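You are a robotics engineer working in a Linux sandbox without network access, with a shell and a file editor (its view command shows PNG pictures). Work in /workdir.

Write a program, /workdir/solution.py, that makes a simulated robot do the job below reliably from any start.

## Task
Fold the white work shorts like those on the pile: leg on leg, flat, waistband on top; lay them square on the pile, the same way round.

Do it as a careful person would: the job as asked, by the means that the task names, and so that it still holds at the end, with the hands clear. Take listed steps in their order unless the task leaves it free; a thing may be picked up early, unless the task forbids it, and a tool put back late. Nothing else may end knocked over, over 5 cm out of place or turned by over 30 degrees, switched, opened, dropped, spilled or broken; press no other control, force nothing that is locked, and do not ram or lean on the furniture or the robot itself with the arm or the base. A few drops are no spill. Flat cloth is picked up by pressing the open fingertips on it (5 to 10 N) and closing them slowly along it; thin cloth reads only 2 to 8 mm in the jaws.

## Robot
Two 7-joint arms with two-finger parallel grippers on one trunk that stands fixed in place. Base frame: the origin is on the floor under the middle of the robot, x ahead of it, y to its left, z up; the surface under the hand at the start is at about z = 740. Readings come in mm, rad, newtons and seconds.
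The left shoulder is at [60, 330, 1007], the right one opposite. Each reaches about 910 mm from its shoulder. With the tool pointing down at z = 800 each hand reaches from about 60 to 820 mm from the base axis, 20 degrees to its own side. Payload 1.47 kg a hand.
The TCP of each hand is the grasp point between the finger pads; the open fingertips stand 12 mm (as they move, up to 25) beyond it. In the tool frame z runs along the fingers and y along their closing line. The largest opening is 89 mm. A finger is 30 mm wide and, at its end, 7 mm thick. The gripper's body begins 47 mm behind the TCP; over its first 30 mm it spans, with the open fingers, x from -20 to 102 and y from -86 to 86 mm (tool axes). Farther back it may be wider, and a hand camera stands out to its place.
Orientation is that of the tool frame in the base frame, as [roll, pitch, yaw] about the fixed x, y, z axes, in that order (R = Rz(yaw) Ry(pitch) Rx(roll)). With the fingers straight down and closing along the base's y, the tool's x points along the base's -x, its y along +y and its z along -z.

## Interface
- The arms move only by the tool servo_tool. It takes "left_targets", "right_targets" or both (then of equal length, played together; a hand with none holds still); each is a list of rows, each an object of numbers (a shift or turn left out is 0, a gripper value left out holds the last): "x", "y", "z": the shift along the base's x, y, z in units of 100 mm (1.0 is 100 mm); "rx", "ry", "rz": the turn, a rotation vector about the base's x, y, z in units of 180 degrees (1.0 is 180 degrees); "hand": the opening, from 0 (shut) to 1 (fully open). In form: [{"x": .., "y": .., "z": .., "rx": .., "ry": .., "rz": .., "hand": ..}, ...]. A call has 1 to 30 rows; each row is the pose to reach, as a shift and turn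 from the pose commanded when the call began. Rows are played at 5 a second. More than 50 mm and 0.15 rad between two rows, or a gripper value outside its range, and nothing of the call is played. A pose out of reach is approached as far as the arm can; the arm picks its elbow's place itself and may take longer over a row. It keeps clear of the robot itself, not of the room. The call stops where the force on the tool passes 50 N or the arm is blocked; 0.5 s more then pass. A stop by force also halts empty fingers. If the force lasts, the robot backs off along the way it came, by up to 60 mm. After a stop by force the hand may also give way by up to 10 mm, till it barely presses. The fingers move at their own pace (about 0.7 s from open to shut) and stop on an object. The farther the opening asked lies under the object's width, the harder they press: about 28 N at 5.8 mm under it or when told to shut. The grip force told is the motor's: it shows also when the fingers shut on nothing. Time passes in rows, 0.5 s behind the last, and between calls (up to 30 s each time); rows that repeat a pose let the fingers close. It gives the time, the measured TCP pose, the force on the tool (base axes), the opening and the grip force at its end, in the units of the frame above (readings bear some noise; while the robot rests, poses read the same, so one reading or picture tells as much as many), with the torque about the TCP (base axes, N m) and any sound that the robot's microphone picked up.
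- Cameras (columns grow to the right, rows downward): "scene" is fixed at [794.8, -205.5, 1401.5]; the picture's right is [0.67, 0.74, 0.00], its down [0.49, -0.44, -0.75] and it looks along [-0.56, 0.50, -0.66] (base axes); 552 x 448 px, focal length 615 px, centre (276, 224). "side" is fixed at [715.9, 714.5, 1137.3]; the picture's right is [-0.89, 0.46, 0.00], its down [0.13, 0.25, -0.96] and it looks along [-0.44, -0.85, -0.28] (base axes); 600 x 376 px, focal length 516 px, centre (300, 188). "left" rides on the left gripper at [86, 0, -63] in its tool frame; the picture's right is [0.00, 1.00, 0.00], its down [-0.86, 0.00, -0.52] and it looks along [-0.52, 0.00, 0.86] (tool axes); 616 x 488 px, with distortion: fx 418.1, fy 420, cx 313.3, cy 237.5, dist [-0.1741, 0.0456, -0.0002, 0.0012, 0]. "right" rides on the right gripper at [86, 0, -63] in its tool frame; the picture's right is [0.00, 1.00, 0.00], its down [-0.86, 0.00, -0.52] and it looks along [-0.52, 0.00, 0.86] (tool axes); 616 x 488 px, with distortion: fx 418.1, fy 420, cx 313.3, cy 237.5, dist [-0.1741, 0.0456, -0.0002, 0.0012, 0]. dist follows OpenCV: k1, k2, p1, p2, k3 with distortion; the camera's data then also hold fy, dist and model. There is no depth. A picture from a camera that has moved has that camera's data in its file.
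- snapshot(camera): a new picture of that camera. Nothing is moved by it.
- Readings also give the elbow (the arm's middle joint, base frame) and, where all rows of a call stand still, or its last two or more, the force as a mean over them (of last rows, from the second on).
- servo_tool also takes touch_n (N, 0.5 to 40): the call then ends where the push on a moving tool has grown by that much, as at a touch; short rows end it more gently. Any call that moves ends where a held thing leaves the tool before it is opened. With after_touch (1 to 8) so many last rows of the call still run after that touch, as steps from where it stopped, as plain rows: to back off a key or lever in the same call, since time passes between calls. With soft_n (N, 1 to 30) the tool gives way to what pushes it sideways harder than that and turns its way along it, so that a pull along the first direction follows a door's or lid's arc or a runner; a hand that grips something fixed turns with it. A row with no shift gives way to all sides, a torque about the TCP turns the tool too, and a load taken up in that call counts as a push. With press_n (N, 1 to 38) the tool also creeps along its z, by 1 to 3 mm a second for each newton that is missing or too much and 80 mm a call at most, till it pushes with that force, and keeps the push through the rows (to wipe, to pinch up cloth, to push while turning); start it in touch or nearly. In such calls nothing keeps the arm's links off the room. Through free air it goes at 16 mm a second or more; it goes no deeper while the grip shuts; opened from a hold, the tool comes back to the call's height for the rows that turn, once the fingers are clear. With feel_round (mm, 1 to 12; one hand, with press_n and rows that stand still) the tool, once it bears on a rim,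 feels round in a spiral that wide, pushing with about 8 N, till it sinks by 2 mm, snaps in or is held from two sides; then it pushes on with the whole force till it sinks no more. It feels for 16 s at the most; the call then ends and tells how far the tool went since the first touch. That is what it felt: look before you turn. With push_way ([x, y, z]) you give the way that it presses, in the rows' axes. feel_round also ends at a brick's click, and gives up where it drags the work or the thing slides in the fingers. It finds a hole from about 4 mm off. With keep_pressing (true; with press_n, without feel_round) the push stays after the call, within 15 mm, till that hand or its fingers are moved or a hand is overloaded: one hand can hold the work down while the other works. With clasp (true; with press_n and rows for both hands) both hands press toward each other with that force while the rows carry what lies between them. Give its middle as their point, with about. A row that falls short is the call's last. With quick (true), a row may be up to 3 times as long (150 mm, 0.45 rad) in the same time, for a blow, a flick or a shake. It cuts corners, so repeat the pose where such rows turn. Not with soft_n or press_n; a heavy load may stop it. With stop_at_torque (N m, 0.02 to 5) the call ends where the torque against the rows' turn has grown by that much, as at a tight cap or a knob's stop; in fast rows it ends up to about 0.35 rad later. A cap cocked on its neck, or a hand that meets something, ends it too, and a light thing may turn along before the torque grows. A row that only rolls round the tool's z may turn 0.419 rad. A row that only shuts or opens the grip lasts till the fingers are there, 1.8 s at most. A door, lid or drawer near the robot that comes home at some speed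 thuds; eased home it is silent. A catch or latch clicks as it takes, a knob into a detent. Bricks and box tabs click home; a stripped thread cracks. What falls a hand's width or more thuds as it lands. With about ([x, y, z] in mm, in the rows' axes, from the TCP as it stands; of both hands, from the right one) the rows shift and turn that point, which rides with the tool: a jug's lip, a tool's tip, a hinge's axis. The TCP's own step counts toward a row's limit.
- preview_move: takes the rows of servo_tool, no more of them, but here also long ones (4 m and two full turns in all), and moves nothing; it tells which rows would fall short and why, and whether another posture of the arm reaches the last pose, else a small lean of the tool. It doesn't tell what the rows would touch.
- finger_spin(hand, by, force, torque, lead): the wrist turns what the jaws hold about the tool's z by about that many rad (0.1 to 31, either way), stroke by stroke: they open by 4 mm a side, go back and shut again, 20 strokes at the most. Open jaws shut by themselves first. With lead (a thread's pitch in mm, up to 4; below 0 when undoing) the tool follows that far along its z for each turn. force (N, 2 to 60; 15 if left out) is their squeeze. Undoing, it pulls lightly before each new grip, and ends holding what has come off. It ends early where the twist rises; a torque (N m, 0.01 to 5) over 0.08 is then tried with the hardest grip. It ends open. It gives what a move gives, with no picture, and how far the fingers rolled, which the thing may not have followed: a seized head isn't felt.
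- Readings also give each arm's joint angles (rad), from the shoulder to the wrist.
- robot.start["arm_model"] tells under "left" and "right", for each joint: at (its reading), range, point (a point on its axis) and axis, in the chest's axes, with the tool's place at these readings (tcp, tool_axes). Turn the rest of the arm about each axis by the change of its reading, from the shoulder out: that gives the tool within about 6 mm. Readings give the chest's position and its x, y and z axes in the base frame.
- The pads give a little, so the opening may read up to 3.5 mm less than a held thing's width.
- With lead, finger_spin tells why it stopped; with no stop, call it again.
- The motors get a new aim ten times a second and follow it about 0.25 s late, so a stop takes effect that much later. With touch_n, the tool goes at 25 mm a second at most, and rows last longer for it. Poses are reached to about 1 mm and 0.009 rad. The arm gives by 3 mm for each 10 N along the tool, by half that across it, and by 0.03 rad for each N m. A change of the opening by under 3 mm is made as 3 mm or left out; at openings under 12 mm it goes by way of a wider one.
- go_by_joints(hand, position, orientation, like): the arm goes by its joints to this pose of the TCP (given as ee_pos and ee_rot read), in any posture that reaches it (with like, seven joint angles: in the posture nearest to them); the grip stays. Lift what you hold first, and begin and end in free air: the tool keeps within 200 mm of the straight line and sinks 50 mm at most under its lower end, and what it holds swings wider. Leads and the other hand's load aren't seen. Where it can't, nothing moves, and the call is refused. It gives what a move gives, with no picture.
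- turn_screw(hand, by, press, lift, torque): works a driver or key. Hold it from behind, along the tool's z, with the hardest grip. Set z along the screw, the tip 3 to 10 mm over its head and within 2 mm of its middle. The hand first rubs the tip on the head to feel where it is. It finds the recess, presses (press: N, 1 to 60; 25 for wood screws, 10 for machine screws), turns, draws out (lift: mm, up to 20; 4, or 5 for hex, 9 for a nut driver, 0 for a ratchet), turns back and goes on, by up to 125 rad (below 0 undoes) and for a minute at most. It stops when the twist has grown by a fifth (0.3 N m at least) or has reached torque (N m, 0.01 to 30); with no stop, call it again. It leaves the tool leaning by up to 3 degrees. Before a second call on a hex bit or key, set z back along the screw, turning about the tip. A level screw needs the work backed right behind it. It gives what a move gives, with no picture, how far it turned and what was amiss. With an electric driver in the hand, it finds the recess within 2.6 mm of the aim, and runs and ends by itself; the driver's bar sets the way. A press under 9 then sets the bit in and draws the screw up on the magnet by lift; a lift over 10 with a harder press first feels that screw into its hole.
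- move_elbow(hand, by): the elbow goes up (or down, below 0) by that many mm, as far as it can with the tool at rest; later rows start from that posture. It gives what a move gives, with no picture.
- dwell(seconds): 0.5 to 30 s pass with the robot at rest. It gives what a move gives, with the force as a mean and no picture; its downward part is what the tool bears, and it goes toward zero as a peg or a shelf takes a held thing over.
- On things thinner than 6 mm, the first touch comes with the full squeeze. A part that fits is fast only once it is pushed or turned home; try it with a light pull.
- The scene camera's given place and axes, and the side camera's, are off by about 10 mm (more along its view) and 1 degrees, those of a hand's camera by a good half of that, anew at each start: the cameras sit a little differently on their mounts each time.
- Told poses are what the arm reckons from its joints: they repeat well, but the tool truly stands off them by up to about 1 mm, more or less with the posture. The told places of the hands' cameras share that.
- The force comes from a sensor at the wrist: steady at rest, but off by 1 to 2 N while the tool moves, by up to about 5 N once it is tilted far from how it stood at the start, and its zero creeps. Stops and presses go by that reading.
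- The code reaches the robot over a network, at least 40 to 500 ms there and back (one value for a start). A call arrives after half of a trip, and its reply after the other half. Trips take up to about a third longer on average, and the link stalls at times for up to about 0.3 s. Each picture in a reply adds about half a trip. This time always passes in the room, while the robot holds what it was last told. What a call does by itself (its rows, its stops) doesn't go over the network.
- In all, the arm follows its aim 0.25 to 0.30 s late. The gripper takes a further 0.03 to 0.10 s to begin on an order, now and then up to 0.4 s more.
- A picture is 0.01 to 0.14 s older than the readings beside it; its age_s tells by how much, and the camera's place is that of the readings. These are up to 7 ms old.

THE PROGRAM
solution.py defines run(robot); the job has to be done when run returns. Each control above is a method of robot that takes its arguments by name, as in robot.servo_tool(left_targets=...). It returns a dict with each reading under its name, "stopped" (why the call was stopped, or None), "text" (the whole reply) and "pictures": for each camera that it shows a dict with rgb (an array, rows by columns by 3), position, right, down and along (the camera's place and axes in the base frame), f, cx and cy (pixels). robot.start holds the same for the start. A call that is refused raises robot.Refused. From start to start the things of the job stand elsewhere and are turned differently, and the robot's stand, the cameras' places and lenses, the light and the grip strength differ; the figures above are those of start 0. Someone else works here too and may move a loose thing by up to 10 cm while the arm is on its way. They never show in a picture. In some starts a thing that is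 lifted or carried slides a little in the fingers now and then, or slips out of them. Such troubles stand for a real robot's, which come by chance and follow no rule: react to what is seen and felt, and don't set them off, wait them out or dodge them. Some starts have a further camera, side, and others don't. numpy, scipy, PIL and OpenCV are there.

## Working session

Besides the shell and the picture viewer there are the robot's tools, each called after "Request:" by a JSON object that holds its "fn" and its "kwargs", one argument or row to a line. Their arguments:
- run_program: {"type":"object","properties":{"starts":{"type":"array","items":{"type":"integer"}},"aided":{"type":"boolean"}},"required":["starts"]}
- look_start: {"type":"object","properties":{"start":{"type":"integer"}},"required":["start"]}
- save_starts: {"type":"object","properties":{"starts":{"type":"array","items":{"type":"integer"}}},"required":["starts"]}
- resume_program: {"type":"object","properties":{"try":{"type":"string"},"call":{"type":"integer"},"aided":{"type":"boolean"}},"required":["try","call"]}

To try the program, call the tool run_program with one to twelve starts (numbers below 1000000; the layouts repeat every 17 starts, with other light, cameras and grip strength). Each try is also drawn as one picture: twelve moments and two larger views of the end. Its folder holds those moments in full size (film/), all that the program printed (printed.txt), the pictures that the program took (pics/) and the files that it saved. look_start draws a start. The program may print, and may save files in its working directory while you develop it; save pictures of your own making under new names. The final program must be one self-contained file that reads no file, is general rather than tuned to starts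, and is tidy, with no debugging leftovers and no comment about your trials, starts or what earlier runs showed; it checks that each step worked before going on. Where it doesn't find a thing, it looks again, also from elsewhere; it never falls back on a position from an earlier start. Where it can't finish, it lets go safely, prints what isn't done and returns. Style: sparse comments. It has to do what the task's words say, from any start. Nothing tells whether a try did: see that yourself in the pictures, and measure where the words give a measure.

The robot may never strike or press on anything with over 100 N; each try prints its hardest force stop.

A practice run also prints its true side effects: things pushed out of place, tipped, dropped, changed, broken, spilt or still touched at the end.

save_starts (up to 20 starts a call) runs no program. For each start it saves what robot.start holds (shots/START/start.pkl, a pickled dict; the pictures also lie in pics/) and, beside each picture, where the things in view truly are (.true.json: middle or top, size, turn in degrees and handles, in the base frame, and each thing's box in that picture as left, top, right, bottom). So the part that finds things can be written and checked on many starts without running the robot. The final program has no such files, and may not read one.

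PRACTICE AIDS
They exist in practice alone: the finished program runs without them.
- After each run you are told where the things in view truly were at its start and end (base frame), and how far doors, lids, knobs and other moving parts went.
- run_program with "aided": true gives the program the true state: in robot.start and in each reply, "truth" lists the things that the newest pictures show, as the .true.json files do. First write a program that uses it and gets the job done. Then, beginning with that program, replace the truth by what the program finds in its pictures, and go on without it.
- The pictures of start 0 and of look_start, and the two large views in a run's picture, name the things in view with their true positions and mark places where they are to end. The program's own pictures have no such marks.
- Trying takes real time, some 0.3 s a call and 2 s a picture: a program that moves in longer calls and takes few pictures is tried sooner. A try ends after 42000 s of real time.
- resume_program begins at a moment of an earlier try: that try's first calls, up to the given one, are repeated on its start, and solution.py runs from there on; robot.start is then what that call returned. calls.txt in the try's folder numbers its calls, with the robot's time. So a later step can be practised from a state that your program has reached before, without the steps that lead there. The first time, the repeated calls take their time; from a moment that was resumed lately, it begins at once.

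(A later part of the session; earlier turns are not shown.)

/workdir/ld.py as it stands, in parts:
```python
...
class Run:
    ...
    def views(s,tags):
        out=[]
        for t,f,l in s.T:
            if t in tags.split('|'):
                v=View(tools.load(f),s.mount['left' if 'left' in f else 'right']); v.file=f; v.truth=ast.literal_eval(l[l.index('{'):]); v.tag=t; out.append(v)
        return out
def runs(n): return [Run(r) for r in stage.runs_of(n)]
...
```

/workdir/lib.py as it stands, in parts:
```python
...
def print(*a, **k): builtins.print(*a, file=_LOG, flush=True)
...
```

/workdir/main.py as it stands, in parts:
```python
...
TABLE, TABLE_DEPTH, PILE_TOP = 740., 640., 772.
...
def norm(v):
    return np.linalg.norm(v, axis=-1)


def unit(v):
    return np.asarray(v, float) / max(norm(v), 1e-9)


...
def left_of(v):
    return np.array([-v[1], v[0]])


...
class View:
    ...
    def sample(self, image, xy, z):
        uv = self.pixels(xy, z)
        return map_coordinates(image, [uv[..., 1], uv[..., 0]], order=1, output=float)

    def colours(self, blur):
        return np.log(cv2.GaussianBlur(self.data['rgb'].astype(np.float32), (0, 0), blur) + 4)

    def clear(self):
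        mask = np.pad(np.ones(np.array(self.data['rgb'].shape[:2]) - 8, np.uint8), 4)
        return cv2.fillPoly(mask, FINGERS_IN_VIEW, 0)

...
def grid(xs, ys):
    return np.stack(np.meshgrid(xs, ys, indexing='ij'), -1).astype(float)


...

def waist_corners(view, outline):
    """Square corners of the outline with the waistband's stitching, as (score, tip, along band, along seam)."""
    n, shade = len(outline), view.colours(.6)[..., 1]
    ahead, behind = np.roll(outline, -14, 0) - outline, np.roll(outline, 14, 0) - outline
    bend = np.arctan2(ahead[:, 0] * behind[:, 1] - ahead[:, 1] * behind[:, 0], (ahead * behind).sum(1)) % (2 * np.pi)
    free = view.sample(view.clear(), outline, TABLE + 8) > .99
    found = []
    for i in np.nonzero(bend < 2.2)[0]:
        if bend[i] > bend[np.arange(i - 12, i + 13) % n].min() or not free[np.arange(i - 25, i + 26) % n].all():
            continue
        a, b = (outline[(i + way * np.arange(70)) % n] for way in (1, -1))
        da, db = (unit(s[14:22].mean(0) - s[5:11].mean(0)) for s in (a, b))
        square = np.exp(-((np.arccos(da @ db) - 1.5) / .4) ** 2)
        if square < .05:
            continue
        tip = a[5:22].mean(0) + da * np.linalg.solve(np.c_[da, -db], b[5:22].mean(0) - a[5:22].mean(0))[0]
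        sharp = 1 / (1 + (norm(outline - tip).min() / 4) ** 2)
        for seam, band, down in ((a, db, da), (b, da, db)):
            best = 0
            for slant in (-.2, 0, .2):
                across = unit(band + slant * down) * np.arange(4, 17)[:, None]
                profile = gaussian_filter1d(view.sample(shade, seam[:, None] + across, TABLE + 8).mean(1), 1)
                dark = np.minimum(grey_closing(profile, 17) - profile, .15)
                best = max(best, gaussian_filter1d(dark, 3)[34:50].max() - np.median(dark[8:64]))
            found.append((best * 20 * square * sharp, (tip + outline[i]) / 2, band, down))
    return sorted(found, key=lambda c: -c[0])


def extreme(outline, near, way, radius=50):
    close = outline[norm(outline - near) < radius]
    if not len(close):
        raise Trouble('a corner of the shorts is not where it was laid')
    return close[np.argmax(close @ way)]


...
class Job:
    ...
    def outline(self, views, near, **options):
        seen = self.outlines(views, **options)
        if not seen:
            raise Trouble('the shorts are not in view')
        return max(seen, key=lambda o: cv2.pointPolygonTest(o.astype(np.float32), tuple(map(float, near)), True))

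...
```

View /workdir/pics/s1.png

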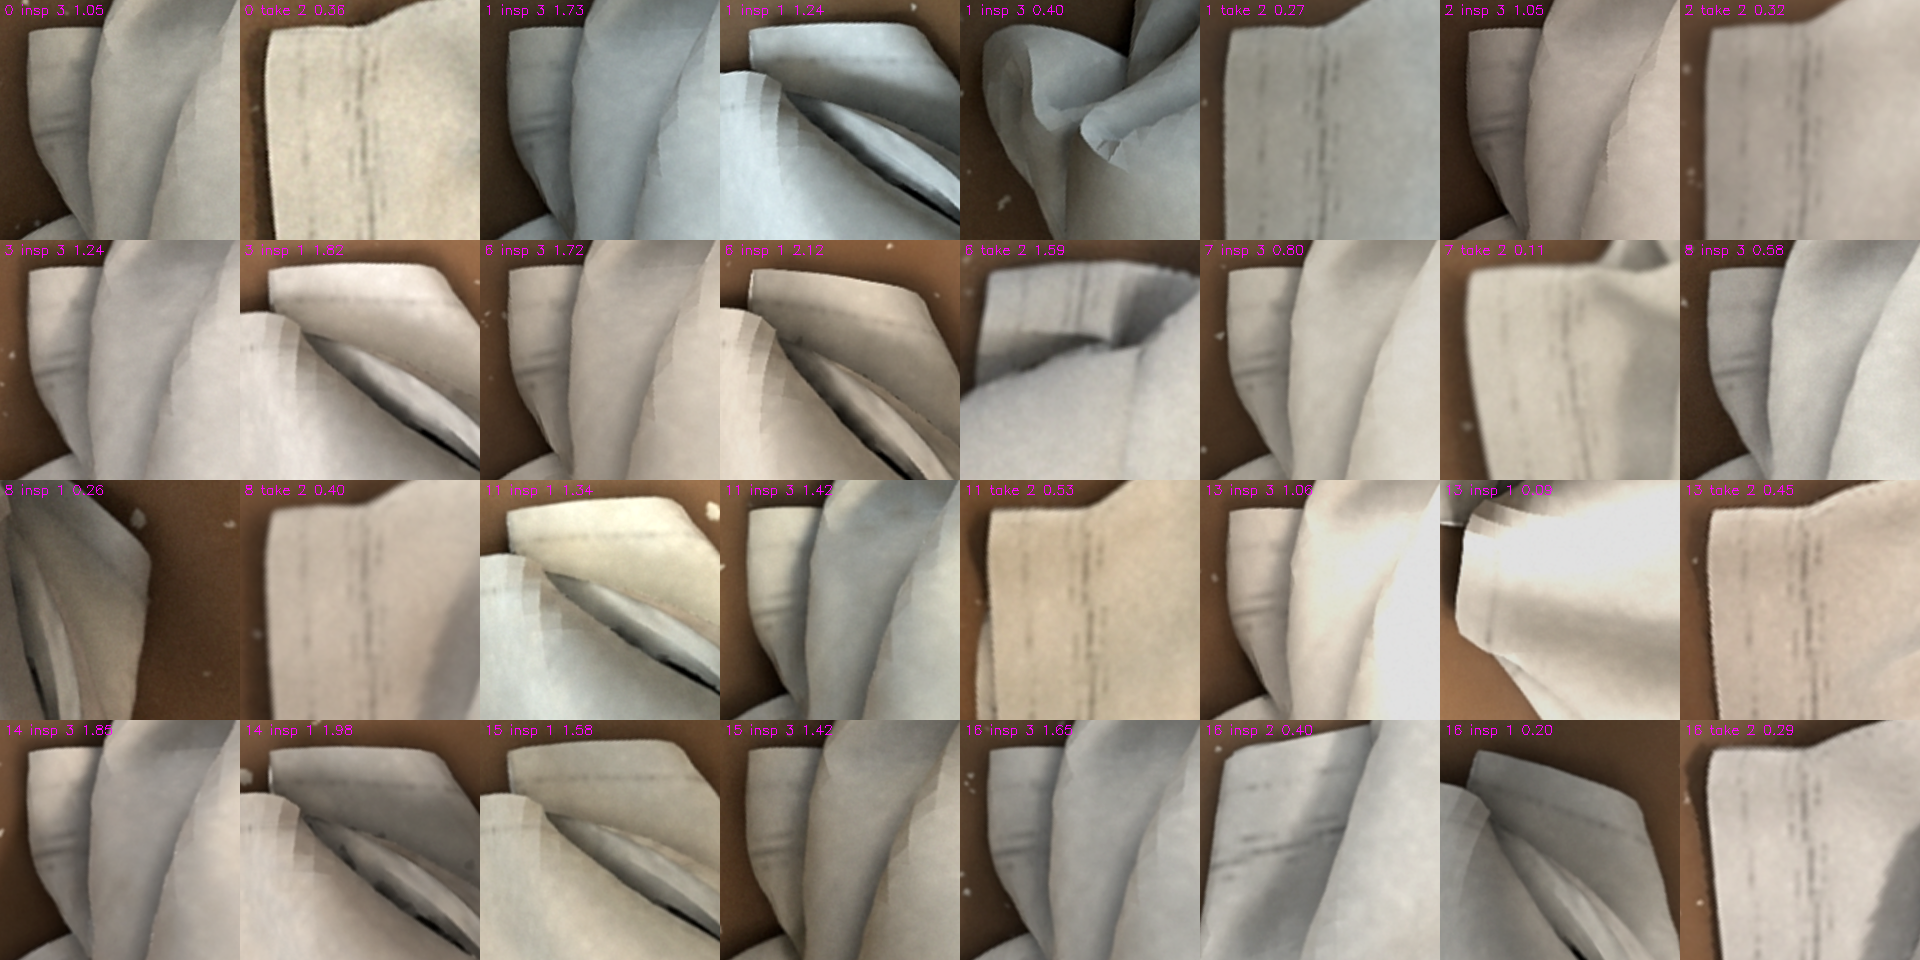

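```bash
cd /workdir && python - <<'EOF'
s=open('main.py').read()
a=s.index("def waist_corners"); b=s.index("def extreme")
s=s[:a]+'''def waist_corners(view, outline):
    """Square corners of the outline with the waistband's stitching, as (score, tip, along band, along seam)."""
    n, shade = len(outline), view.colours(.5)[..., 1]
    ahead, behind = np.roll(outline, -14, 0) - outline, np.roll(outline, 14, 0) - outline
    bend = np.arctan2(ahead[:, 0] * behind[:, 1] - ahead[:, 1] * behind[:, 0], (ahead * behind).sum(1)) % (2 * np.pi)
    free = view.sample(view.clear(), outline, TABLE + 8) > .99
    found = []
    for i in np.nonzero(bend < 2.2)[0]:
        if bend[i] > bend[np.arange(i - 12, i + 13) % n].min() or not free[np.arange(i - 25, i + 26) % n].all():
            continue
        a, b = (outline[(i + way * np.arange(40)) % n] for way in (1, -1))
        da, db = (unit(s[13:20].mean(0) - s[4:10].mean(0)) for s in (a, b))
        square = np.exp(-((np.arccos(da @ db) - 1.5) / .35) ** 2)
        if square < .05:
            continue
        tip = a[4:20].mean(0) + da * np.linalg.solve(np.c_[da, -db], b[4:20].mean(0) - a[4:20].mean(0))[0]
        sharp = 1 / (1 + (norm(outline - tip).min() / 4) ** 2)
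        for seam, band, down in ((a, db, da), (b, da, db)):
            outward = (seam[38] - tip) @ unit(down * (down @ band) - band)
            straight = np.exp(-(max(outward - 2, 0) / 3) ** 2)
            best = 0
            for slant in (-.3, -.15, 0, .15):
                strip = tip + grid(np.arange(8, 60, .5), np.arange(6, 20)) @ [down, band + slant * down]
                shades = gaussian_filter1d(view.sample(shade, strip, TABLE + 8), 2, axis=1)
                lines = np.percentile(np.minimum(grey_closing(shades, (21, 1)) - shades, .12), 40, axis=1)
                lines = gaussian_filter1d(lines, 5)
                best = max(best, lines[52:80].max() - np.median(lines))
            found.append((best * 30 * square * sharp * straight, (tip + outline[i]) / 2, band, down))
    return sorted(found, key=lambda c: -c[0])


'''+s[b:]
open('main.py','w').write(s)
EOF
cat > tc.py <<'EOF'
from ld import *
import sys
for R in runs(sys.argv[1]):
    for v in R.views('take_first_corner|inspect|take_second_corner'):
        C=np.array(v.truth['own_corners']); o=R.job.outline([v],C[:,:2].mean(0)); cs=waist_corners(v,o)
        print(R.k,v.tag[:10],' '.join(f"[{c[0]:.2f} c{norm(C[:,:2]-c[1]).argmin()}:{norm(C[:,:2]-c[1]).min():.0f} {'cw' if c[2]@left_of(c[3])>0 else 'ccw'}]" for c in cs[:4]))
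EOF
python tc.py 008
```

```text
0 take_first [0.79 c3:15 cw] [0.01 c1:59 ccw] [0.00 c3:15 ccw] [0.00 c1:59 cw]
0 inspect [1.11 c3:13 cw] [0.47 c3:105 ccw] [0.08 c3:105 cw] [0.01 c3:13 ccw]
0 inspect 
0 inspect [1.11 c3:13 cw] [0.43 c3:105 ccw] [0.16 c3:105 cw] [0.02 c3:13 ccw]
0 take_secon [0.42 c2:2 ccw] [0.00 c2:2 cw]
1 take_first [0.79 c3:107 ccw] [0.47 c3:14 cw] [0.03 c3:107 cw] [0.00 c3:14 ccw]
1 inspect [0.70 c3:12 cw] [0.35 c3:106 ccw] [0.07 c3:106 cw] [0.03 c3:12 ccw]
1 inspect [0.05 c1:58 ccw] [0.00 c1:58 cw]
1 inspect [0.64 c3:13 cw] [0.61 c3:13 ccw] [0.38 c3:108 ccw] [0.11 c3:108 cw]
1 inspect [0.76 c3:12 cw] [0.33 c3:106 ccw] [0.03 c3:106 cw] [0.01 c3:12 ccw]
1 take_secon [0.50 c2:1 ccw] [0.00 c2:1 cw]
2 take_first [0.65 c3:14 cw] [0.00 c3:14 ccw] [0.00 c1:59 cw] [0.00 c1:59 ccw]
2 inspect [1.05 c3:13 cw] [0.66 c3:104 ccw] [0.06 c3:104 cw] [0.00 c3:13 ccw]
2 inspect 
2 inspect [0.74 c3:13 cw] [0.58 c3:102 ccw] [0.02 c3:102 cw] [0.01 c3:13 ccw]
2 take_secon [0.33 c2:2 ccw] [0.01 c2:2 cw]
3 take_first [0.87 c3:14 cw] [0.01 c1:60 ccw] [0.00 c3:14 ccw] [0.00 c1:60 cw]
3 inspect [1.06 c3:13 cw] [0.45 c3:104 ccw] [0.04 c3:104 cw] [0.02 c3:13 ccw]
3 inspect [0.01 c1:57 ccw] [0.00 c0:97 cw] [0.00 c0:97 ccw] [0.00 c1:57 cw]
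3 inspect [0.00 c1:57 ccw] [0.00 c0:98 cw] [0.00 c0:98 ccw] [0.00 c1:57 cw]
3 take_secon [1.85 c2:51 cw] [0.90 c2:51 ccw] [0.37 c1:133 ccw] [0.12 c1:46 cw]
3 take_secon [0.71 c1:84 ccw] [0.64 c3:38 cw] [0.44 c0:14 cw] [0.42 c1:84 cw]
6 take_first [0.41 c3:16 cw] [0.00 c3:16 ccw] [0.00 c1:58 ccw] [0.00 c1:58 cw]
6 inspect [0.77 c3:14 cw] [0.44 c3:103 ccw] [0.04 c3:14 ccw] [0.03 c3:103 cw]
6 inspect [0.01 c1:64 cw] [0.00 c1:54 ccw] [0.00 c1:64 ccw] [0.00 c0:47 ccw]
6 inspect [0.00 c1:55 ccw] [0.00 c1:55 cw]
6 take_secon [1.66 c2:22 cw] [0.61 c2:22 ccw] [0.30 c3:17 cw] [0.01 c3:17 ccw]
7 take_first [0.61 c3:15 cw] [0.00 c1:62 ccw] [0.00 c3:15 ccw] [0.00 c1:62 cw]
7 inspect [0.94 c3:13 cw] [0.31 c3:106 ccw] [0.08 c3:106 cw] [0.00 c3:13 ccw]
7 inspect 
7 inspect [1.05 c3:13 cw] [0.37 c3:106 ccw] [0.03 c3:106 cw] [0.01 c3:13 ccw]
7 take_secon [1.07 c3:22 cw] [0.08 c2:2 ccw] [0.00 c3:22 ccw] [0.00 c2:2 cw]
8 take_first [0.45 c3:14 cw] [0.08 c1:61 ccw] [0.00 c3:14 ccw] [0.00 c1:61 cw]
8 inspect [1.05 c3:13 cw] [0.50 c3:105 ccw] [0.09 c3:105 cw] [0.00 c3:13 ccw]
8 inspect [0.01 c1:52 cw] [0.00 c1:60 ccw] [0.00 c1:52 ccw] [0.00 c1:60 cw]
8 inspect [0.91 c3:12 cw] [0.36 c3:104 ccw] [0.10 c3:104 cw] [0.00 c3:12 ccw]
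8 take_secon [0.35 c2:1 ccw] [0.00 c2:1 cw]
11 take_first [0.30 c3:14 cw] [0.01 c1:60 ccw] [0.00 c3:14 ccw] [0.00 c1:60 cw]
11 inspect [0.12 c1:59 ccw] [0.00 c1:59 cw]
11 inspect [0.64 c3:104 ccw] [0.38 c3:12 cw] [0.12 c3:12 ccw] [0.08 c3:104 cw]
11 inspect [0.56 c3:104 ccw] [0.54 c3:12 cw] [0.06 c3:104 cw] [0.03 c3:12 ccw]
11 take_secon [0.71 c2:4 ccw] [0.25 c3:36 ccw] [0.12 c3:57 cw] [0.03 c3:187 ccw]
13 take_first [0.44 c3:17 cw] [0.00 c3:17 ccw] [0.00 c1:60 cw] [0.00 c1:60 ccw]
13 inspect [0.77 c3:15 cw] [0.70 c3:105 ccw] [0.01 c3:105 cw] [0.01 c3:15 ccw]
13 inspect [0.02 c1:50 cw] [0.00 c1:50 ccw]
13 inspect [0.70 c3:14 cw] [0.49 c3:104 ccw] [0.02 c3:14 ccw] [0.01 c3:104 cw]
13 take_secon [0.68 c2:3 ccw] [0.05 c2:3 cw] [0.03 c0:191 ccw] [0.02 c0:191 cw]
14 take_first [0.63 c3:15 cw] [0.01 c1:61 ccw] [0.00 c3:15 ccw] [0.00 c1:61 cw]
14 inspect [1.27 c3:13 cw] [0.82 c3:107 ccw] [0.07 c3:107 cw] [0.01 c3:13 ccw]
14 inspect [0.00 c1:58 ccw] [0.00 c1:58 cw]
14 inspect [0.10 c1:55 cw] [0.00 c0:49 cw] [0.00 c1:55 ccw] [0.00 c1:64 ccw]
14 take_first [0.74 c3:16 cw] [0.01 c1:61 ccw] [0.01 c3:16 ccw] [0.00 c1:61 cw]
14 inspect [1.20 c3:13 cw] [0.93 c3:108 ccw] [0.08 c3:108 cw] [0.00 c3:13 ccw]
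14 inspect [0.02 c1:57 ccw] [0.00 c0:52 cw] [0.00 c0:52 ccw] [0.00 c1:57 cw]
14 inspect [0.07 c1:58 ccw] [0.00 c1:58 cw]
14 take_secon [0.16 c3:18 ccw] [0.07 c0:12 cw] [0.04 c0:12 ccw] [0.01 c1:90 cw]
15 take_first [0.50 c3:14 cw] [0.02 c1:61 ccw] [0.00 c3:14 ccw] [0.00 c1:61 cw]
15 inspect [0.05 c1:58 ccw] [0.00 c1:58 cw]
15 inspect [1.41 c3:70 ccw] [1.13 c3:70 cw] [0.92 c3:12 cw] [0.68 c3:104 ccw]
15 inspect [0.00 c1:58 ccw] [0.00 c1:58 cw]
15 take_secon [0.10 c3:20 ccw] [0.00 c3:20 cw]
15 take_secon [0.74 c3:16 cw] [0.27 c3:16 ccw] [0.14 c0:133 ccw] [0.00 c0:133 cw]
15 take_secon [0.04 c0:15 cw] [0.03 c0:15 ccw]
16 take_first [0.68 c3:16 cw] [0.10 c2:82 cw] [0.04 c1:60 ccw] [0.03 c2:82 ccw]
16 inspect [1.16 c3:14 cw] [0.51 c3:106 ccw] [0.33 c3:106 cw] [0.05 c3:14 ccw]
16 inspect [1.26 c3:15 cw] [0.31 c2:80 cw] [0.05 c2:80 ccw] [0.01 c1:63 ccw]
16 inspect [0.00 c1:54 ccw] [0.00 c1:54 cw]
16 inspect [1.17 c3:13 cw] [0.61 c3:104 ccw] [0.04 c3:13 ccw] [0.04 c3:104 cw]
16 take_secon [0.46 c2:3 ccw] [0.00 c2:3 cw]
```

```bash
cd /workdir && cat > tc2.py <<'EOF'
from ld import *
import sys
ims=[]
for R in runs('008'):
    for v in R.views('take_first_corner|inspect|take_second_corner'):
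        C=np.array(v.truth['own_corners']); o=R.job.outline([v],C[:,:2].mean(0)); cs=waist_corners(v,o); sh=v.colours(.5)[...,1]
        for sc,tip,band,down in cs:
            if sc<.25: continue
            d=norm(C[:,:2]-tip); good=d[2:4].min()<19
            S=v.sample(sh,tip+grid(np.arange(5,31,1.),np.arange(5,19))@np.array([down,band]),748); S=cv2.GaussianBlur(S,(0,0),1.5)
            L=v.sample(sh,tip+grid(np.arange(26,54,1.),np.arange(7,19))@np.array([down,band]),748); L=cv2.GaussianBlur(L,(0,0),1.5)
            i=norm(o-tip).argmin(); n=len(o); dev=[]
            for w in (1,-1):
                s=o[(i+w*np.arange(3,24))%n]; s=s-s.mean(0); dev.append(np.linalg.svd(s)[1][1]/np.sqrt(21))
            print('GOOD' if good else 'bad ',R.k,v.tag[:10],f'{sc:.2f} d{d.min():.0f} ptp {np.ptp(S):.2f} curv {np.abs(np.diff(S[::3],2,axis=0)).max():.3f} Lptp {np.ptp(L,axis=0).mean():.2f} dev {dev[0]:.2f} {dev[1]:.2f} ang {np.arccos(band@down):.2f} sharp {norm(o-tip).min():.1f}')
EOF
python tc2.py | sort | awk 'NR%2==0'
```

```text
GOOD 0 inspect 1.11 d13 ptp 0.33 curv 0.082 Lptp 0.25 dev 0.10 0.18 ang 1.65 sharp 0.9
GOOD 0 take_secon 0.42 d2 ptp 0.09 curv 0.050 Lptp 0.08 dev 0.26 0.22 ang 1.78 sharp 0.8
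GOOD 1 inspect 0.64 d13 ptp 0.34 curv 0.069 Lptp 0.39 dev 0.15 0.58 ang 1.70 sharp 1.4
GOOD 1 inspect 0.76 d12 ptp 0.20 curv 0.081 Lptp 0.37 dev 0.16 0.19 ang 1.68 sharp 0.9
GOOD 1 take_secon 0.50 d1 ptp 0.10 curv 0.054 Lptp 0.08 dev 0.12 0.20 ang 1.74 sharp 0.8
GOOD 11 inspect 0.54 d12 ptp 0.37 curv 0.062 Lptp 0.43 dev 0.16 0.20 ang 1.62 sharp 0.9
GOOD 11 take_secon 0.71 d4 ptp 0.10 curv 0.046 Lptp 0.09 dev 0.24 0.15 ang 1.68 sharp 0.8
GOOD 13 inspect 0.77 d15 ptp 0.22 curv 0.085 Lptp 0.26 dev 0.16 0.15 ang 1.63 sharp 0.9
GOOD 13 take_secon 0.68 d3 ptp 0.15 curv 0.048 Lptp 0.08 dev 0.12 0.16 ang 1.69 sharp 0.7
GOOD 14 inspect 1.27 d13 ptp 0.48 curv 0.048 Lptp 0.35 dev 0.13 0.20 ang 1.68 sharp 0.7
GOOD 14 take_first 0.74 d16 ptp 0.52 curv 0.058 Lptp 0.34 dev 0.12 0.33 ang 1.61 sharp 1.2
GOOD 15 take_first 0.50 d14 ptp 0.31 curv 0.071 Lptp 0.19 dev 0.21 0.37 ang 1.61 sharp 1.1
GOOD 15 take_secon 0.74 d16 ptp 0.19 curv 0.048 Lptp 0.39 dev 0.14 0.41 ang 1.62 sharp 1.3
GOOD 16 inspect 1.17 d13 ptp 0.25 curv 0.075 Lptp 0.25 dev 0.20 0.21 ang 1.68 sharp 0.9
GOOD 16 take_first 0.68 d16 ptp 0.59 curv 0.135 Lptp 0.19 dev 0.20 0.35 ang 1.56 sharp 1.5
GOOD 2 inspect 0.74 d13 ptp 0.31 curv 0.084 Lptp 0.42 dev 0.19 0.24 ang 1.70 sharp 0.7
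GOOD 2 take_first 0.65 d14 ptp 0.25 curv 0.118 Lptp 0.26 dev 0.12 0.26 ang 1.65 sharp 1.0
GOOD 3 inspect 1.06 d13 ptp 0.28 curv 0.071 Lptp 0.33 dev 0.15 0.22 ang 1.68 sharp 0.8
GOOD 6 inspect 0.77 d14 ptp 0.23 curv 0.061 Lptp 0.54 dev 0.25 0.16 ang 1.73 sharp 0.6
GOOD 6 take_secon 0.30 d17 ptp 0.14 curv 0.034 Lptp 0.27 dev 0.29 0.34 ang 1.77 sharp 1.2
GOOD 7 inspect 1.05 d13 ptp 0.24 curv 0.041 Lptp 0.27 dev 0.16 0.21 ang 1.70 sharp 0.7
GOOD 8 inspect 0.91 d12 ptp 0.11 curv 0.052 Lptp 0.27 dev 0.25 0.25 ang 1.70 sharp 0.7
GOOD 8 take_first 0.45 d14 ptp 0.29 curv 0.071 Lptp 0.24 dev 0.10 0.31 ang 1.65 sharp 1.2
bad  0 inspect 0.43 d105 ptp 0.28 curv 0.110 Lptp 0.67 dev 0.26 0.50 ang 1.75 sharp 1.6
bad  1 inspect 0.33 d106 ptp 0.39 curv 0.173 Lptp 0.76 dev 0.30 0.60 ang 1.69 sharp 1.8
bad  1 inspect 0.38 d108 ptp 0.73 curv 0.284 Lptp 1.58 dev 0.31 0.50 ang 1.73 sharp 1.6
bad  11 inspect 0.56 d104 ptp 0.28 curv 0.048 Lptp 0.64 dev 0.35 0.49 ang 1.75 sharp 1.9
bad  13 inspect 0.49 d104 ptp 0.35 curv 0.141 Lptp 0.55 dev 0.45 0.40 ang 1.74 sharp 1.7
bad  14 inspect 0.82 d107 ptp 0.21 curv 0.043 Lptp 0.45 dev 0.32 0.57 ang 1.73 sharp 1.7
bad  15 inspect 0.68 d104 ptp 0.27 curv 0.063 Lptp 0.86 dev 0.53 0.51 ang 1.72 sharp 1.9
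bad  15 inspect 1.41 d70 ptp 0.69 curv 0.109 Lptp 0.43 dev 0.29 1.11 ang 1.36 sharp 1.5
bad  16 inspect 0.33 d106 ptp 0.33 curv 0.047 Lptp 0.36 dev 0.25 0.75 ang 1.77 sharp 1.7
bad  16 inspect 0.61 d104 ptp 0.30 curv 0.063 Lptp 0.51 dev 0.38 0.57 ang 1.71 sharp 2.0
bad  2 inspect 0.66 d104 ptp 0.44 curv 0.146 Lptp 0.50 dev 0.34 0.46 ang 1.71 sharp 1.9
bad  3 take_secon 0.29 d125 ptp 0.13 curv 0.024 Lptp 0.20 dev 0.37 0.49 ang 1.39 sharp 1.9
bad  3 take_secon 0.42 d84 ptp 0.35 curv 0.032 Lptp 0.10 dev 0.29 0.13 ang 1.84 sharp 0.5
bad  3 take_secon 0.64 d38 ptp 0.16 curv 0.052 Lptp 0.14 dev 0.50 0.36 ang 1.43 sharp 2.1
bad  3 take_secon 0.90 d51 ptp 0.15 curv 0.094 Lptp 0.15 dev 0.19 0.24 ang 1.73 sharp 0.8
bad  6 inspect 0.44 d103 ptp 0.20 curv 0.093 Lptp 0.45 dev 0.46 0.41 ang 1.74 sharp 1.6
bad  6 take_secon 1.66 d22 ptp 0.37 curv 0.101 Lptp 0.74 dev 0.24 0.19 ang 1.75 sharp 0.8
bad  7 inspect 0.37 d106 ptp 0.28 curv 0.108 Lptp 0.61 dev 0.36 0.65 ang 1.77 sharp 1.5
bad  8 inspect 0.36 d104 ptp 0.20 curv 0.060 Lptp 0.21 dev 0.52 0.44 ang 1.70 sharp 1.9
```

```bash
cd /workdir && python - <<'EOF'
s=open('main.py').read()
s=s.replace("np.arccos(da @ db) - 1.5) / .35","np.arccos(da @ db) - 1.66) / .3")
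s=s.replace("sharp = 1 / (1 + (norm(outline - tip).min() / 4) ** 2)","sharp = 1 / (1 + (norm(outline - tip).min() / 1.3) ** 4)")
s=s.replace("best * 30 * square * sharp * straight","np.tanh(best * 40) * square * sharp * straight")
open('main.py','w').write(s)
EOF
python tc.py 008 | cut -c1-100 | awk 'NR%1==0'
```

```text
0 take_first [0.04 c1:59 ccw] [0.01 c3:15 cw] [0.00 c3:15 ccw] [0.00 c1:59 cw]
0 inspect [0.18 c3:13 cw] [0.02 c3:105 ccw] [0.01 c3:105 cw] [0.00 c3:13 ccw]
0 inspect 
0 inspect [0.22 c3:13 cw] [0.02 c3:105 ccw] [0.01 c3:105 cw] [0.01 c3:13 ccw]
0 take_secon [0.26 c2:2 ccw] [0.00 c2:2 cw]
1 take_first [0.04 c3:14 cw] [0.02 c3:107 ccw] [0.01 c0:80 cw] [0.01 c0:80 ccw]
1 inspect [0.15 c3:12 cw] [0.01 c3:106 ccw] [0.01 c3:12 ccw] [0.00 c3:106 cw]
1 inspect [0.01 c1:58 ccw] [0.00 c1:58 cw]
1 inspect [0.05 c3:13 cw] [0.04 c3:13 ccw] [0.02 c3:108 ccw] [0.01 c3:108 cw]
1 inspect [0.18 c3:12 cw] [0.01 c3:106 ccw] [0.00 c3:12 ccw] [0.00 c3:106 cw]
1 take_secon [0.23 c2:1 ccw] [0.00 c2:1 cw]
2 take_first [0.15 c3:14 cw] [0.00 c3:14 ccw] [0.00 c1:59 cw] [0.00 c1:59 ccw]
2 inspect [0.22 c3:13 cw] [0.01 c3:104 ccw] [0.00 c3:104 cw] [0.00 c3:13 ccw]
2 inspect 
2 inspect [0.44 c3:13 cw] [0.02 c3:102 ccw] [0.01 c3:13 ccw] [0.00 c3:102 cw]
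2 take_secon [0.24 c2:2 ccw] [0.01 c2:2 cw]
3 take_first [0.25 c3:14 cw] [0.02 c1:60 ccw] [0.00 c3:14 ccw] [0.00 c1:60 cw]
3 inspect [0.28 c3:13 cw] [0.01 c3:104 ccw] [0.01 c3:13 ccw] [0.00 c3:104 cw]
3 inspect [0.01 c1:57 ccw] [0.00 c0:97 cw] [0.00 c0:97 ccw] [0.00 c1:57 cw]
3 inspect [0.00 c1:57 ccw] [0.00 c1:57 cw]
3 take_secon [0.44 c1:133 ccw] [0.38 c2:51 cw] [0.37 c2:51 ccw] [0.12 c1:9 ccw]
3 take_secon [0.68 c1:84 ccw] [0.62 c1:84 cw] [0.23 c1:123 ccw] [0.12 c1:123 cw]
6 take_first [0.09 c3:16 cw] [0.00 c3:16 ccw] [0.00 c1:58 ccw] [0.00 c1:58 cw]
6 inspect [0.63 c3:14 cw] [0.05 c3:14 ccw] [0.02 c3:103 ccw] [0.00 c3:103 cw]
6 inspect [0.00 c1:64 cw] [0.00 c1:54 ccw] [0.00 c1:64 ccw] [0.00 c0:47 ccw]
6 inspect [0.00 c1:55 ccw] [0.00 c1:55 cw]
6 take_secon [0.27 c2:22 cw] [0.25 c2:22 ccw] [0.05 c3:17 cw] [0.00 c3:17 ccw]
7 take_first [0.24 c3:15 cw] [0.01 c1:62 ccw] [0.00 c3:15 ccw] [0.00 c1:62 cw]
7 inspect [0.28 c3:13 cw] [0.02 c3:106 ccw] [0.01 c3:106 cw] [0.00 c3:13 ccw]
7 inspect 
7 inspect [0.38 c3:13 cw] [0.03 c3:106 ccw] [0.01 c3:13 ccw] [0.00 c3:106 cw]
7 take_secon [0.64 c3:22 cw] [0.03 c2:2 ccw] [0.00 c3:22 ccw] [0.00 c2:2 cw]
8 take_first [0.14 c1:61 ccw] [0.06 c3:14 cw] [0.00 c3:14 ccw] [0.00 c1:61 cw]
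8 inspect [0.21 c3:13 cw] [0.02 c3:105 ccw] [0.01 c3:105 cw] [0.00 c3:13 ccw]
8 inspect [0.00 c1:52 cw] [0.00 c1:60 ccw] [0.00 c1:52 ccw] [0.00 c1:60 cw]
8 inspect [0.37 c3:12 cw] [0.01 c3:104 ccw] [0.00 c3:104 cw] [0.00 c3:12 ccw]
8 take_secon [0.19 c2:1 ccw] [0.00 c2:1 cw]
11 take_first [0.04 c3:14 cw] [0.01 c1:60 ccw] [0.00 c3:14 ccw] [0.00 c1:60 cw]
11 inspect [0.14 c1:59 ccw] [0.00 c1:59 cw]
11 inspect [0.24 c3:12 cw] [0.05 c3:12 ccw] [0.02 c3:104 ccw] [0.00 c3:104 cw]
11 inspect [0.14 c3:12 cw] [0.01 c3:104 ccw] [0.01 c3:12 ccw] [0.00 c3:104 cw]
11 take_secon [0.29 c2:4 ccw] [0.19 c3:57 cw] [0.11 c3:36 ccw] [0.07 c3:187 ccw]
13 take_first [0.05 c3:17 cw] [0.00 c3:17 ccw] [0.00 c1:60 cw] [0.00 c1:60 ccw]
13 inspect [0.17 c3:15 cw] [0.03 c3:105 ccw] [0.00 c3:15 ccw] [0.00 c3:105 cw]
13 inspect [0.00 c1:50 cw] [0.00 c1:50 ccw]
13 inspect [0.34 c3:14 cw] [0.02 c3:104 ccw] [0.01 c3:14 ccw] [0.00 c3:104 cw]
13 take_secon [0.33 c2:3 ccw] [0.08 c0:191 ccw] [0.06 c0:191 cw] [0.04 c2:3 cw]
14 take_first [0.04 c3:15 cw] [0.02 c1:61 ccw] [0.00 c3:15 ccw] [0.00 c1:61 cw]
14 inspect [0.49 c3:13 cw] [0.02 c3:107 ccw] [0.01 c3:13 ccw] [0.00 c3:107 cw]
14 inspect [0.00 c1:58 ccw] [0.00 c1:58 cw]
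14 inspect [0.00 c0:49 cw] [0.00 c1:64 ccw] [0.00 c0:49 ccw] [0.00 c1:64 cw]
14 take_first [0.07 c3:16 cw] [0.03 c1:61 ccw] [0.00 c3:16 ccw] [0.00 c1:61 cw]
14 inspect [0.38 c3:13 cw] [0.03 c3:108 ccw] [0.01 c3:108 cw] [0.00 c3:13 ccw]
14 inspect [0.00 c0:52 cw] [0.00 c1:57 ccw] [0.00 c0:52 ccw] [0.00 c1:57 cw]
14 inspect [0.04 c1:58 ccw] [0.00 c1:58 cw]
14 take_secon [0.03 c0:12 cw] [0.02 c1:90 cw] [0.02 c0:12 ccw] [0.01 c3:18 ccw]
15 take_first [0.09 c3:14 cw] [0.01 c1:61 ccw] [0.00 c3:14 ccw] [0.00 c1:61 cw]
15 inspect [0.03 c1:58 ccw] [0.00 c1:58 cw]
15 inspect [0.39 c3:12 cw] [0.03 c3:12 ccw] [0.01 c3:70 ccw] [0.01 c3:70 cw]
15 inspect [0.00 c1:58 ccw] [0.00 c1:58 cw]
15 take_secon [0.01 c3:20 ccw] [0.00 c3:20 cw]
15 take_secon [0.06 c3:16 cw] [0.03 c3:16 ccw] [0.01 c0:133 ccw] [0.00 c0:133 cw]
15 take_secon [0.01 c0:15 cw] [0.00 c0:15 ccw]
16 take_first [0.09 c2:82 cw] [0.08 c1:60 ccw] [0.04 c2:82 ccw] [0.03 c3:16 cw]
16 inspect [0.32 c3:14 cw] [0.02 c3:14 ccw] [0.02 c3:106 ccw] [0.02 c3:106 cw]
16 inspect [0.61 c3:15 cw] [0.03 c2:80 cw] [0.02 c1:63 ccw] [0.01 c2:80 ccw]
16 inspect 
16 inspect [0.29 c3:13 cw] [0.02 c3:13 ccw] [0.01 c3:104 ccw] [0.00 c3:104 cw]
16 take_secon [0.23 c2:3 ccw] [0.00 c2:3 cw]
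```

```bash
cd /workdir && sed -i 's|norm(outline - tip).min() / 1.3) \*\* 4|norm(outline - tip).min() / 2.6) ** 4|' main.py && python tc.py 008 | cut -c1-75 | paste - - | column -t -s$'\t'
```

```text
bash: column: command not found
```

```bash
cd /workdir && python tc.py 008 | cut -c1-70 | paste - -
```

```text
0 take_first [0.17 c3:15 cw] [0.04 c1:59 ccw] [0.00 c3:15 ccw] [0.00 c	0 inspect [0.76 c3:13 cw] [0.26 c3:105 ccw] [0.08 c3:105 cw] [0.01 c3:
0 inspect 	0 inspect [0.80 c3:13 cw] [0.25 c3:105 ccw] [0.14 c3:105 cw] [0.02 c3:
0 take_secon [0.64 c2:2 ccw] [0.00 c2:2 cw]	1 take_first [0.37 c3:14 cw] [0.23 c3:107 ccw] [0.04 c3:107 cw] [0.01 
1 inspect [0.69 c3:12 cw] [0.13 c3:106 ccw] [0.04 c3:106 cw] [0.03 c3:	1 inspect [0.04 c1:58 ccw] [0.00 c1:58 cw]
1 inspect [0.45 c3:13 cw] [0.32 c3:13 ccw] [0.26 c3:108 ccw] [0.11 c3:	1 inspect [0.73 c3:12 cw] [0.17 c3:106 ccw] [0.02 c3:106 cw] [0.01 c3:
1 take_secon [0.68 c2:1 ccw] [0.01 c2:1 cw]	2 take_first [0.66 c3:14 cw] [0.00 c3:14 ccw] [0.00 c1:59 cw] [0.00 c1
2 inspect [0.78 c3:13 cw] [0.17 c3:104 ccw] [0.04 c3:104 cw] [0.00 c3:	2 inspect 
2 inspect [0.84 c3:13 cw] [0.21 c3:102 ccw] [0.02 c3:102 cw] [0.01 c3:	2 take_secon [0.57 c2:2 ccw] [0.03 c2:2 cw]
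3 take_first [0.80 c3:14 cw] [0.03 c1:60 ccw] [0.00 c3:14 ccw] [0.00 c	3 inspect [0.84 c3:13 cw] [0.19 c3:104 ccw] [0.03 c3:104 cw] [0.02 c3:
3 inspect [0.02 c1:57 ccw] [0.00 c0:97 cw] [0.00 c0:97 ccw] [0.00 c1:5	3 inspect [0.01 c1:57 ccw] [0.00 c1:57 cw]
3 take_secon [0.86 c2:51 cw] [0.84 c2:51 ccw] [0.61 c1:133 ccw] [0.14 	3 take_secon [0.68 c1:84 ccw] [0.62 c1:84 cw] [0.27 c0:14 cw] [0.24 c1
6 take_first [0.47 c3:16 cw] [0.01 c3:16 ccw] [0.00 c1:58 ccw] [0.00 c	6 inspect [0.86 c3:14 cw] [0.26 c3:103 ccw] [0.06 c3:14 ccw] [0.03 c3:
6 inspect [0.00 c1:64 cw] [0.00 c1:54 ccw] [0.00 c1:64 ccw] [0.00 c0:4	6 inspect [0.00 c1:55 ccw] [0.00 c1:55 cw]
6 take_secon [0.79 c2:22 cw] [0.73 c2:22 ccw] [0.36 c3:17 cw] [0.02 c3	7 take_first [0.71 c3:15 cw] [0.01 c1:62 ccw] [0.00 c3:15 ccw] [0.00 c
7 inspect [0.83 c3:13 cw] [0.21 c3:106 ccw] [0.07 c3:106 cw] [0.01 c3:	7 inspect 
7 inspect [0.88 c3:13 cw] [0.27 c3:106 ccw] [0.04 c3:106 cw] [0.02 c3:	7 take_secon [0.68 c3:22 cw] [0.16 c2:2 ccw] [0.00 c3:22 ccw] [0.00 c2
8 take_first [0.45 c3:14 cw] [0.18 c1:61 ccw] [0.00 c3:14 ccw] [0.00 c	8 inspect [0.78 c3:13 cw] [0.23 c3:105 ccw] [0.08 c3:105 cw] [0.01 c3:
8 inspect [0.01 c1:52 cw] [0.00 c1:60 ccw] [0.00 c1:52 ccw] [0.00 c1:6	8 inspect [0.86 c3:12 cw] [0.15 c3:104 ccw] [0.06 c3:104 cw] [0.01 c3:
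8 take_secon [0.57 c2:1 ccw] [0.01 c2:1 cw]	11 take_first [0.29 c3:14 cw] [0.02 c1:60 ccw] [0.00 c3:14 ccw] [0.00 
11 inspect [0.22 c1:59 ccw] [0.00 c1:59 cw]	11 inspect [0.59 c3:12 cw] [0.22 c3:104 ccw] [0.12 c3:12 ccw] [0.06 c3
11 inspect [0.59 c3:12 cw] [0.17 c3:104 ccw] [0.04 c3:104 cw] [0.03 c3	11 take_secon [0.78 c2:4 ccw] [0.23 c3:57 cw] [0.18 c3:36 ccw] [0.07 c
13 take_first [0.38 c3:17 cw] [0.00 c3:17 ccw] [0.00 c1:60 cw] [0.00 c	13 inspect [0.70 c3:15 cw] [0.31 c3:105 ccw] [0.01 c3:105 cw] [0.01 c3
13 inspect [0.03 c1:50 cw] [0.00 c1:50 ccw]	13 inspect [0.79 c3:14 cw] [0.24 c3:104 ccw] [0.02 c3:14 ccw] [0.01 c3
13 take_secon [0.79 c2:3 ccw] [0.09 c2:3 cw] [0.08 c0:191 ccw] [0.06 c	14 take_first [0.36 c3:15 cw] [0.02 c1:61 ccw] [0.00 c3:15 ccw] [0.00 
14 inspect [0.92 c3:13 cw] [0.23 c3:107 ccw] [0.05 c3:107 cw] [0.02 c3	14 inspect [0.00 c1:58 ccw] [0.00 c1:58 cw]
14 inspect [0.00 c0:49 cw] [0.00 c1:64 ccw] [0.00 c0:49 ccw] [0.00 c1:	14 take_first [0.50 c3:16 cw] [0.03 c1:61 ccw] [0.01 c3:16 ccw] [0.00 
14 inspect [0.89 c3:13 cw] [0.34 c3:108 ccw] [0.09 c3:108 cw] [0.00 c3	14 inspect [0.01 c1:57 ccw] [0.00 c0:52 cw] [0.00 c0:52 ccw] [0.00 c1:
14 inspect [0.11 c1:58 ccw] [0.00 c1:58 cw]	14 take_secon [0.12 c0:12 cw] [0.11 c3:18 ccw] [0.08 c0:12 ccw] [0.02 
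15 take_first [0.50 c3:14 cw] [0.03 c1:61 ccw] [0.00 c3:14 ccw] [0.00 	15 inspect [0.08 c1:58 ccw] [0.00 c1:58 cw]
15 inspect [0.86 c3:12 cw] [0.16 c3:104 ccw] [0.14 c3:70 ccw] [0.14 c3	15 inspect [0.00 c1:58 ccw] [0.00 c1:58 cw]
15 take_secon [0.08 c3:20 ccw] [0.00 c3:20 cw]	15 take_secon [0.47 c3:16 cw] [0.27 c3:16 ccw] [0.08 c0:133 ccw] [0.00
15 take_secon [0.04 c0:15 cw] [0.03 c0:15 ccw]	16 take_first [0.31 c3:16 cw] [0.18 c2:82 cw] [0.11 c1:60 ccw] [0.08 c
16 inspect [0.87 c3:14 cw] [0.23 c3:106 ccw] [0.21 c3:106 cw] [0.05 c3	16 inspect [0.94 c3:15 cw] [0.28 c2:80 cw] [0.10 c2:80 ccw] [0.02 c1:6
16 inspect 	16 inspect [0.85 c3:13 cw] [0.16 c3:104 ccw] [0.05 c3:13 ccw] [0.02 c3
16 take_secon [0.66 c2:3 ccw] [0.00 c2:3 cw]	
```

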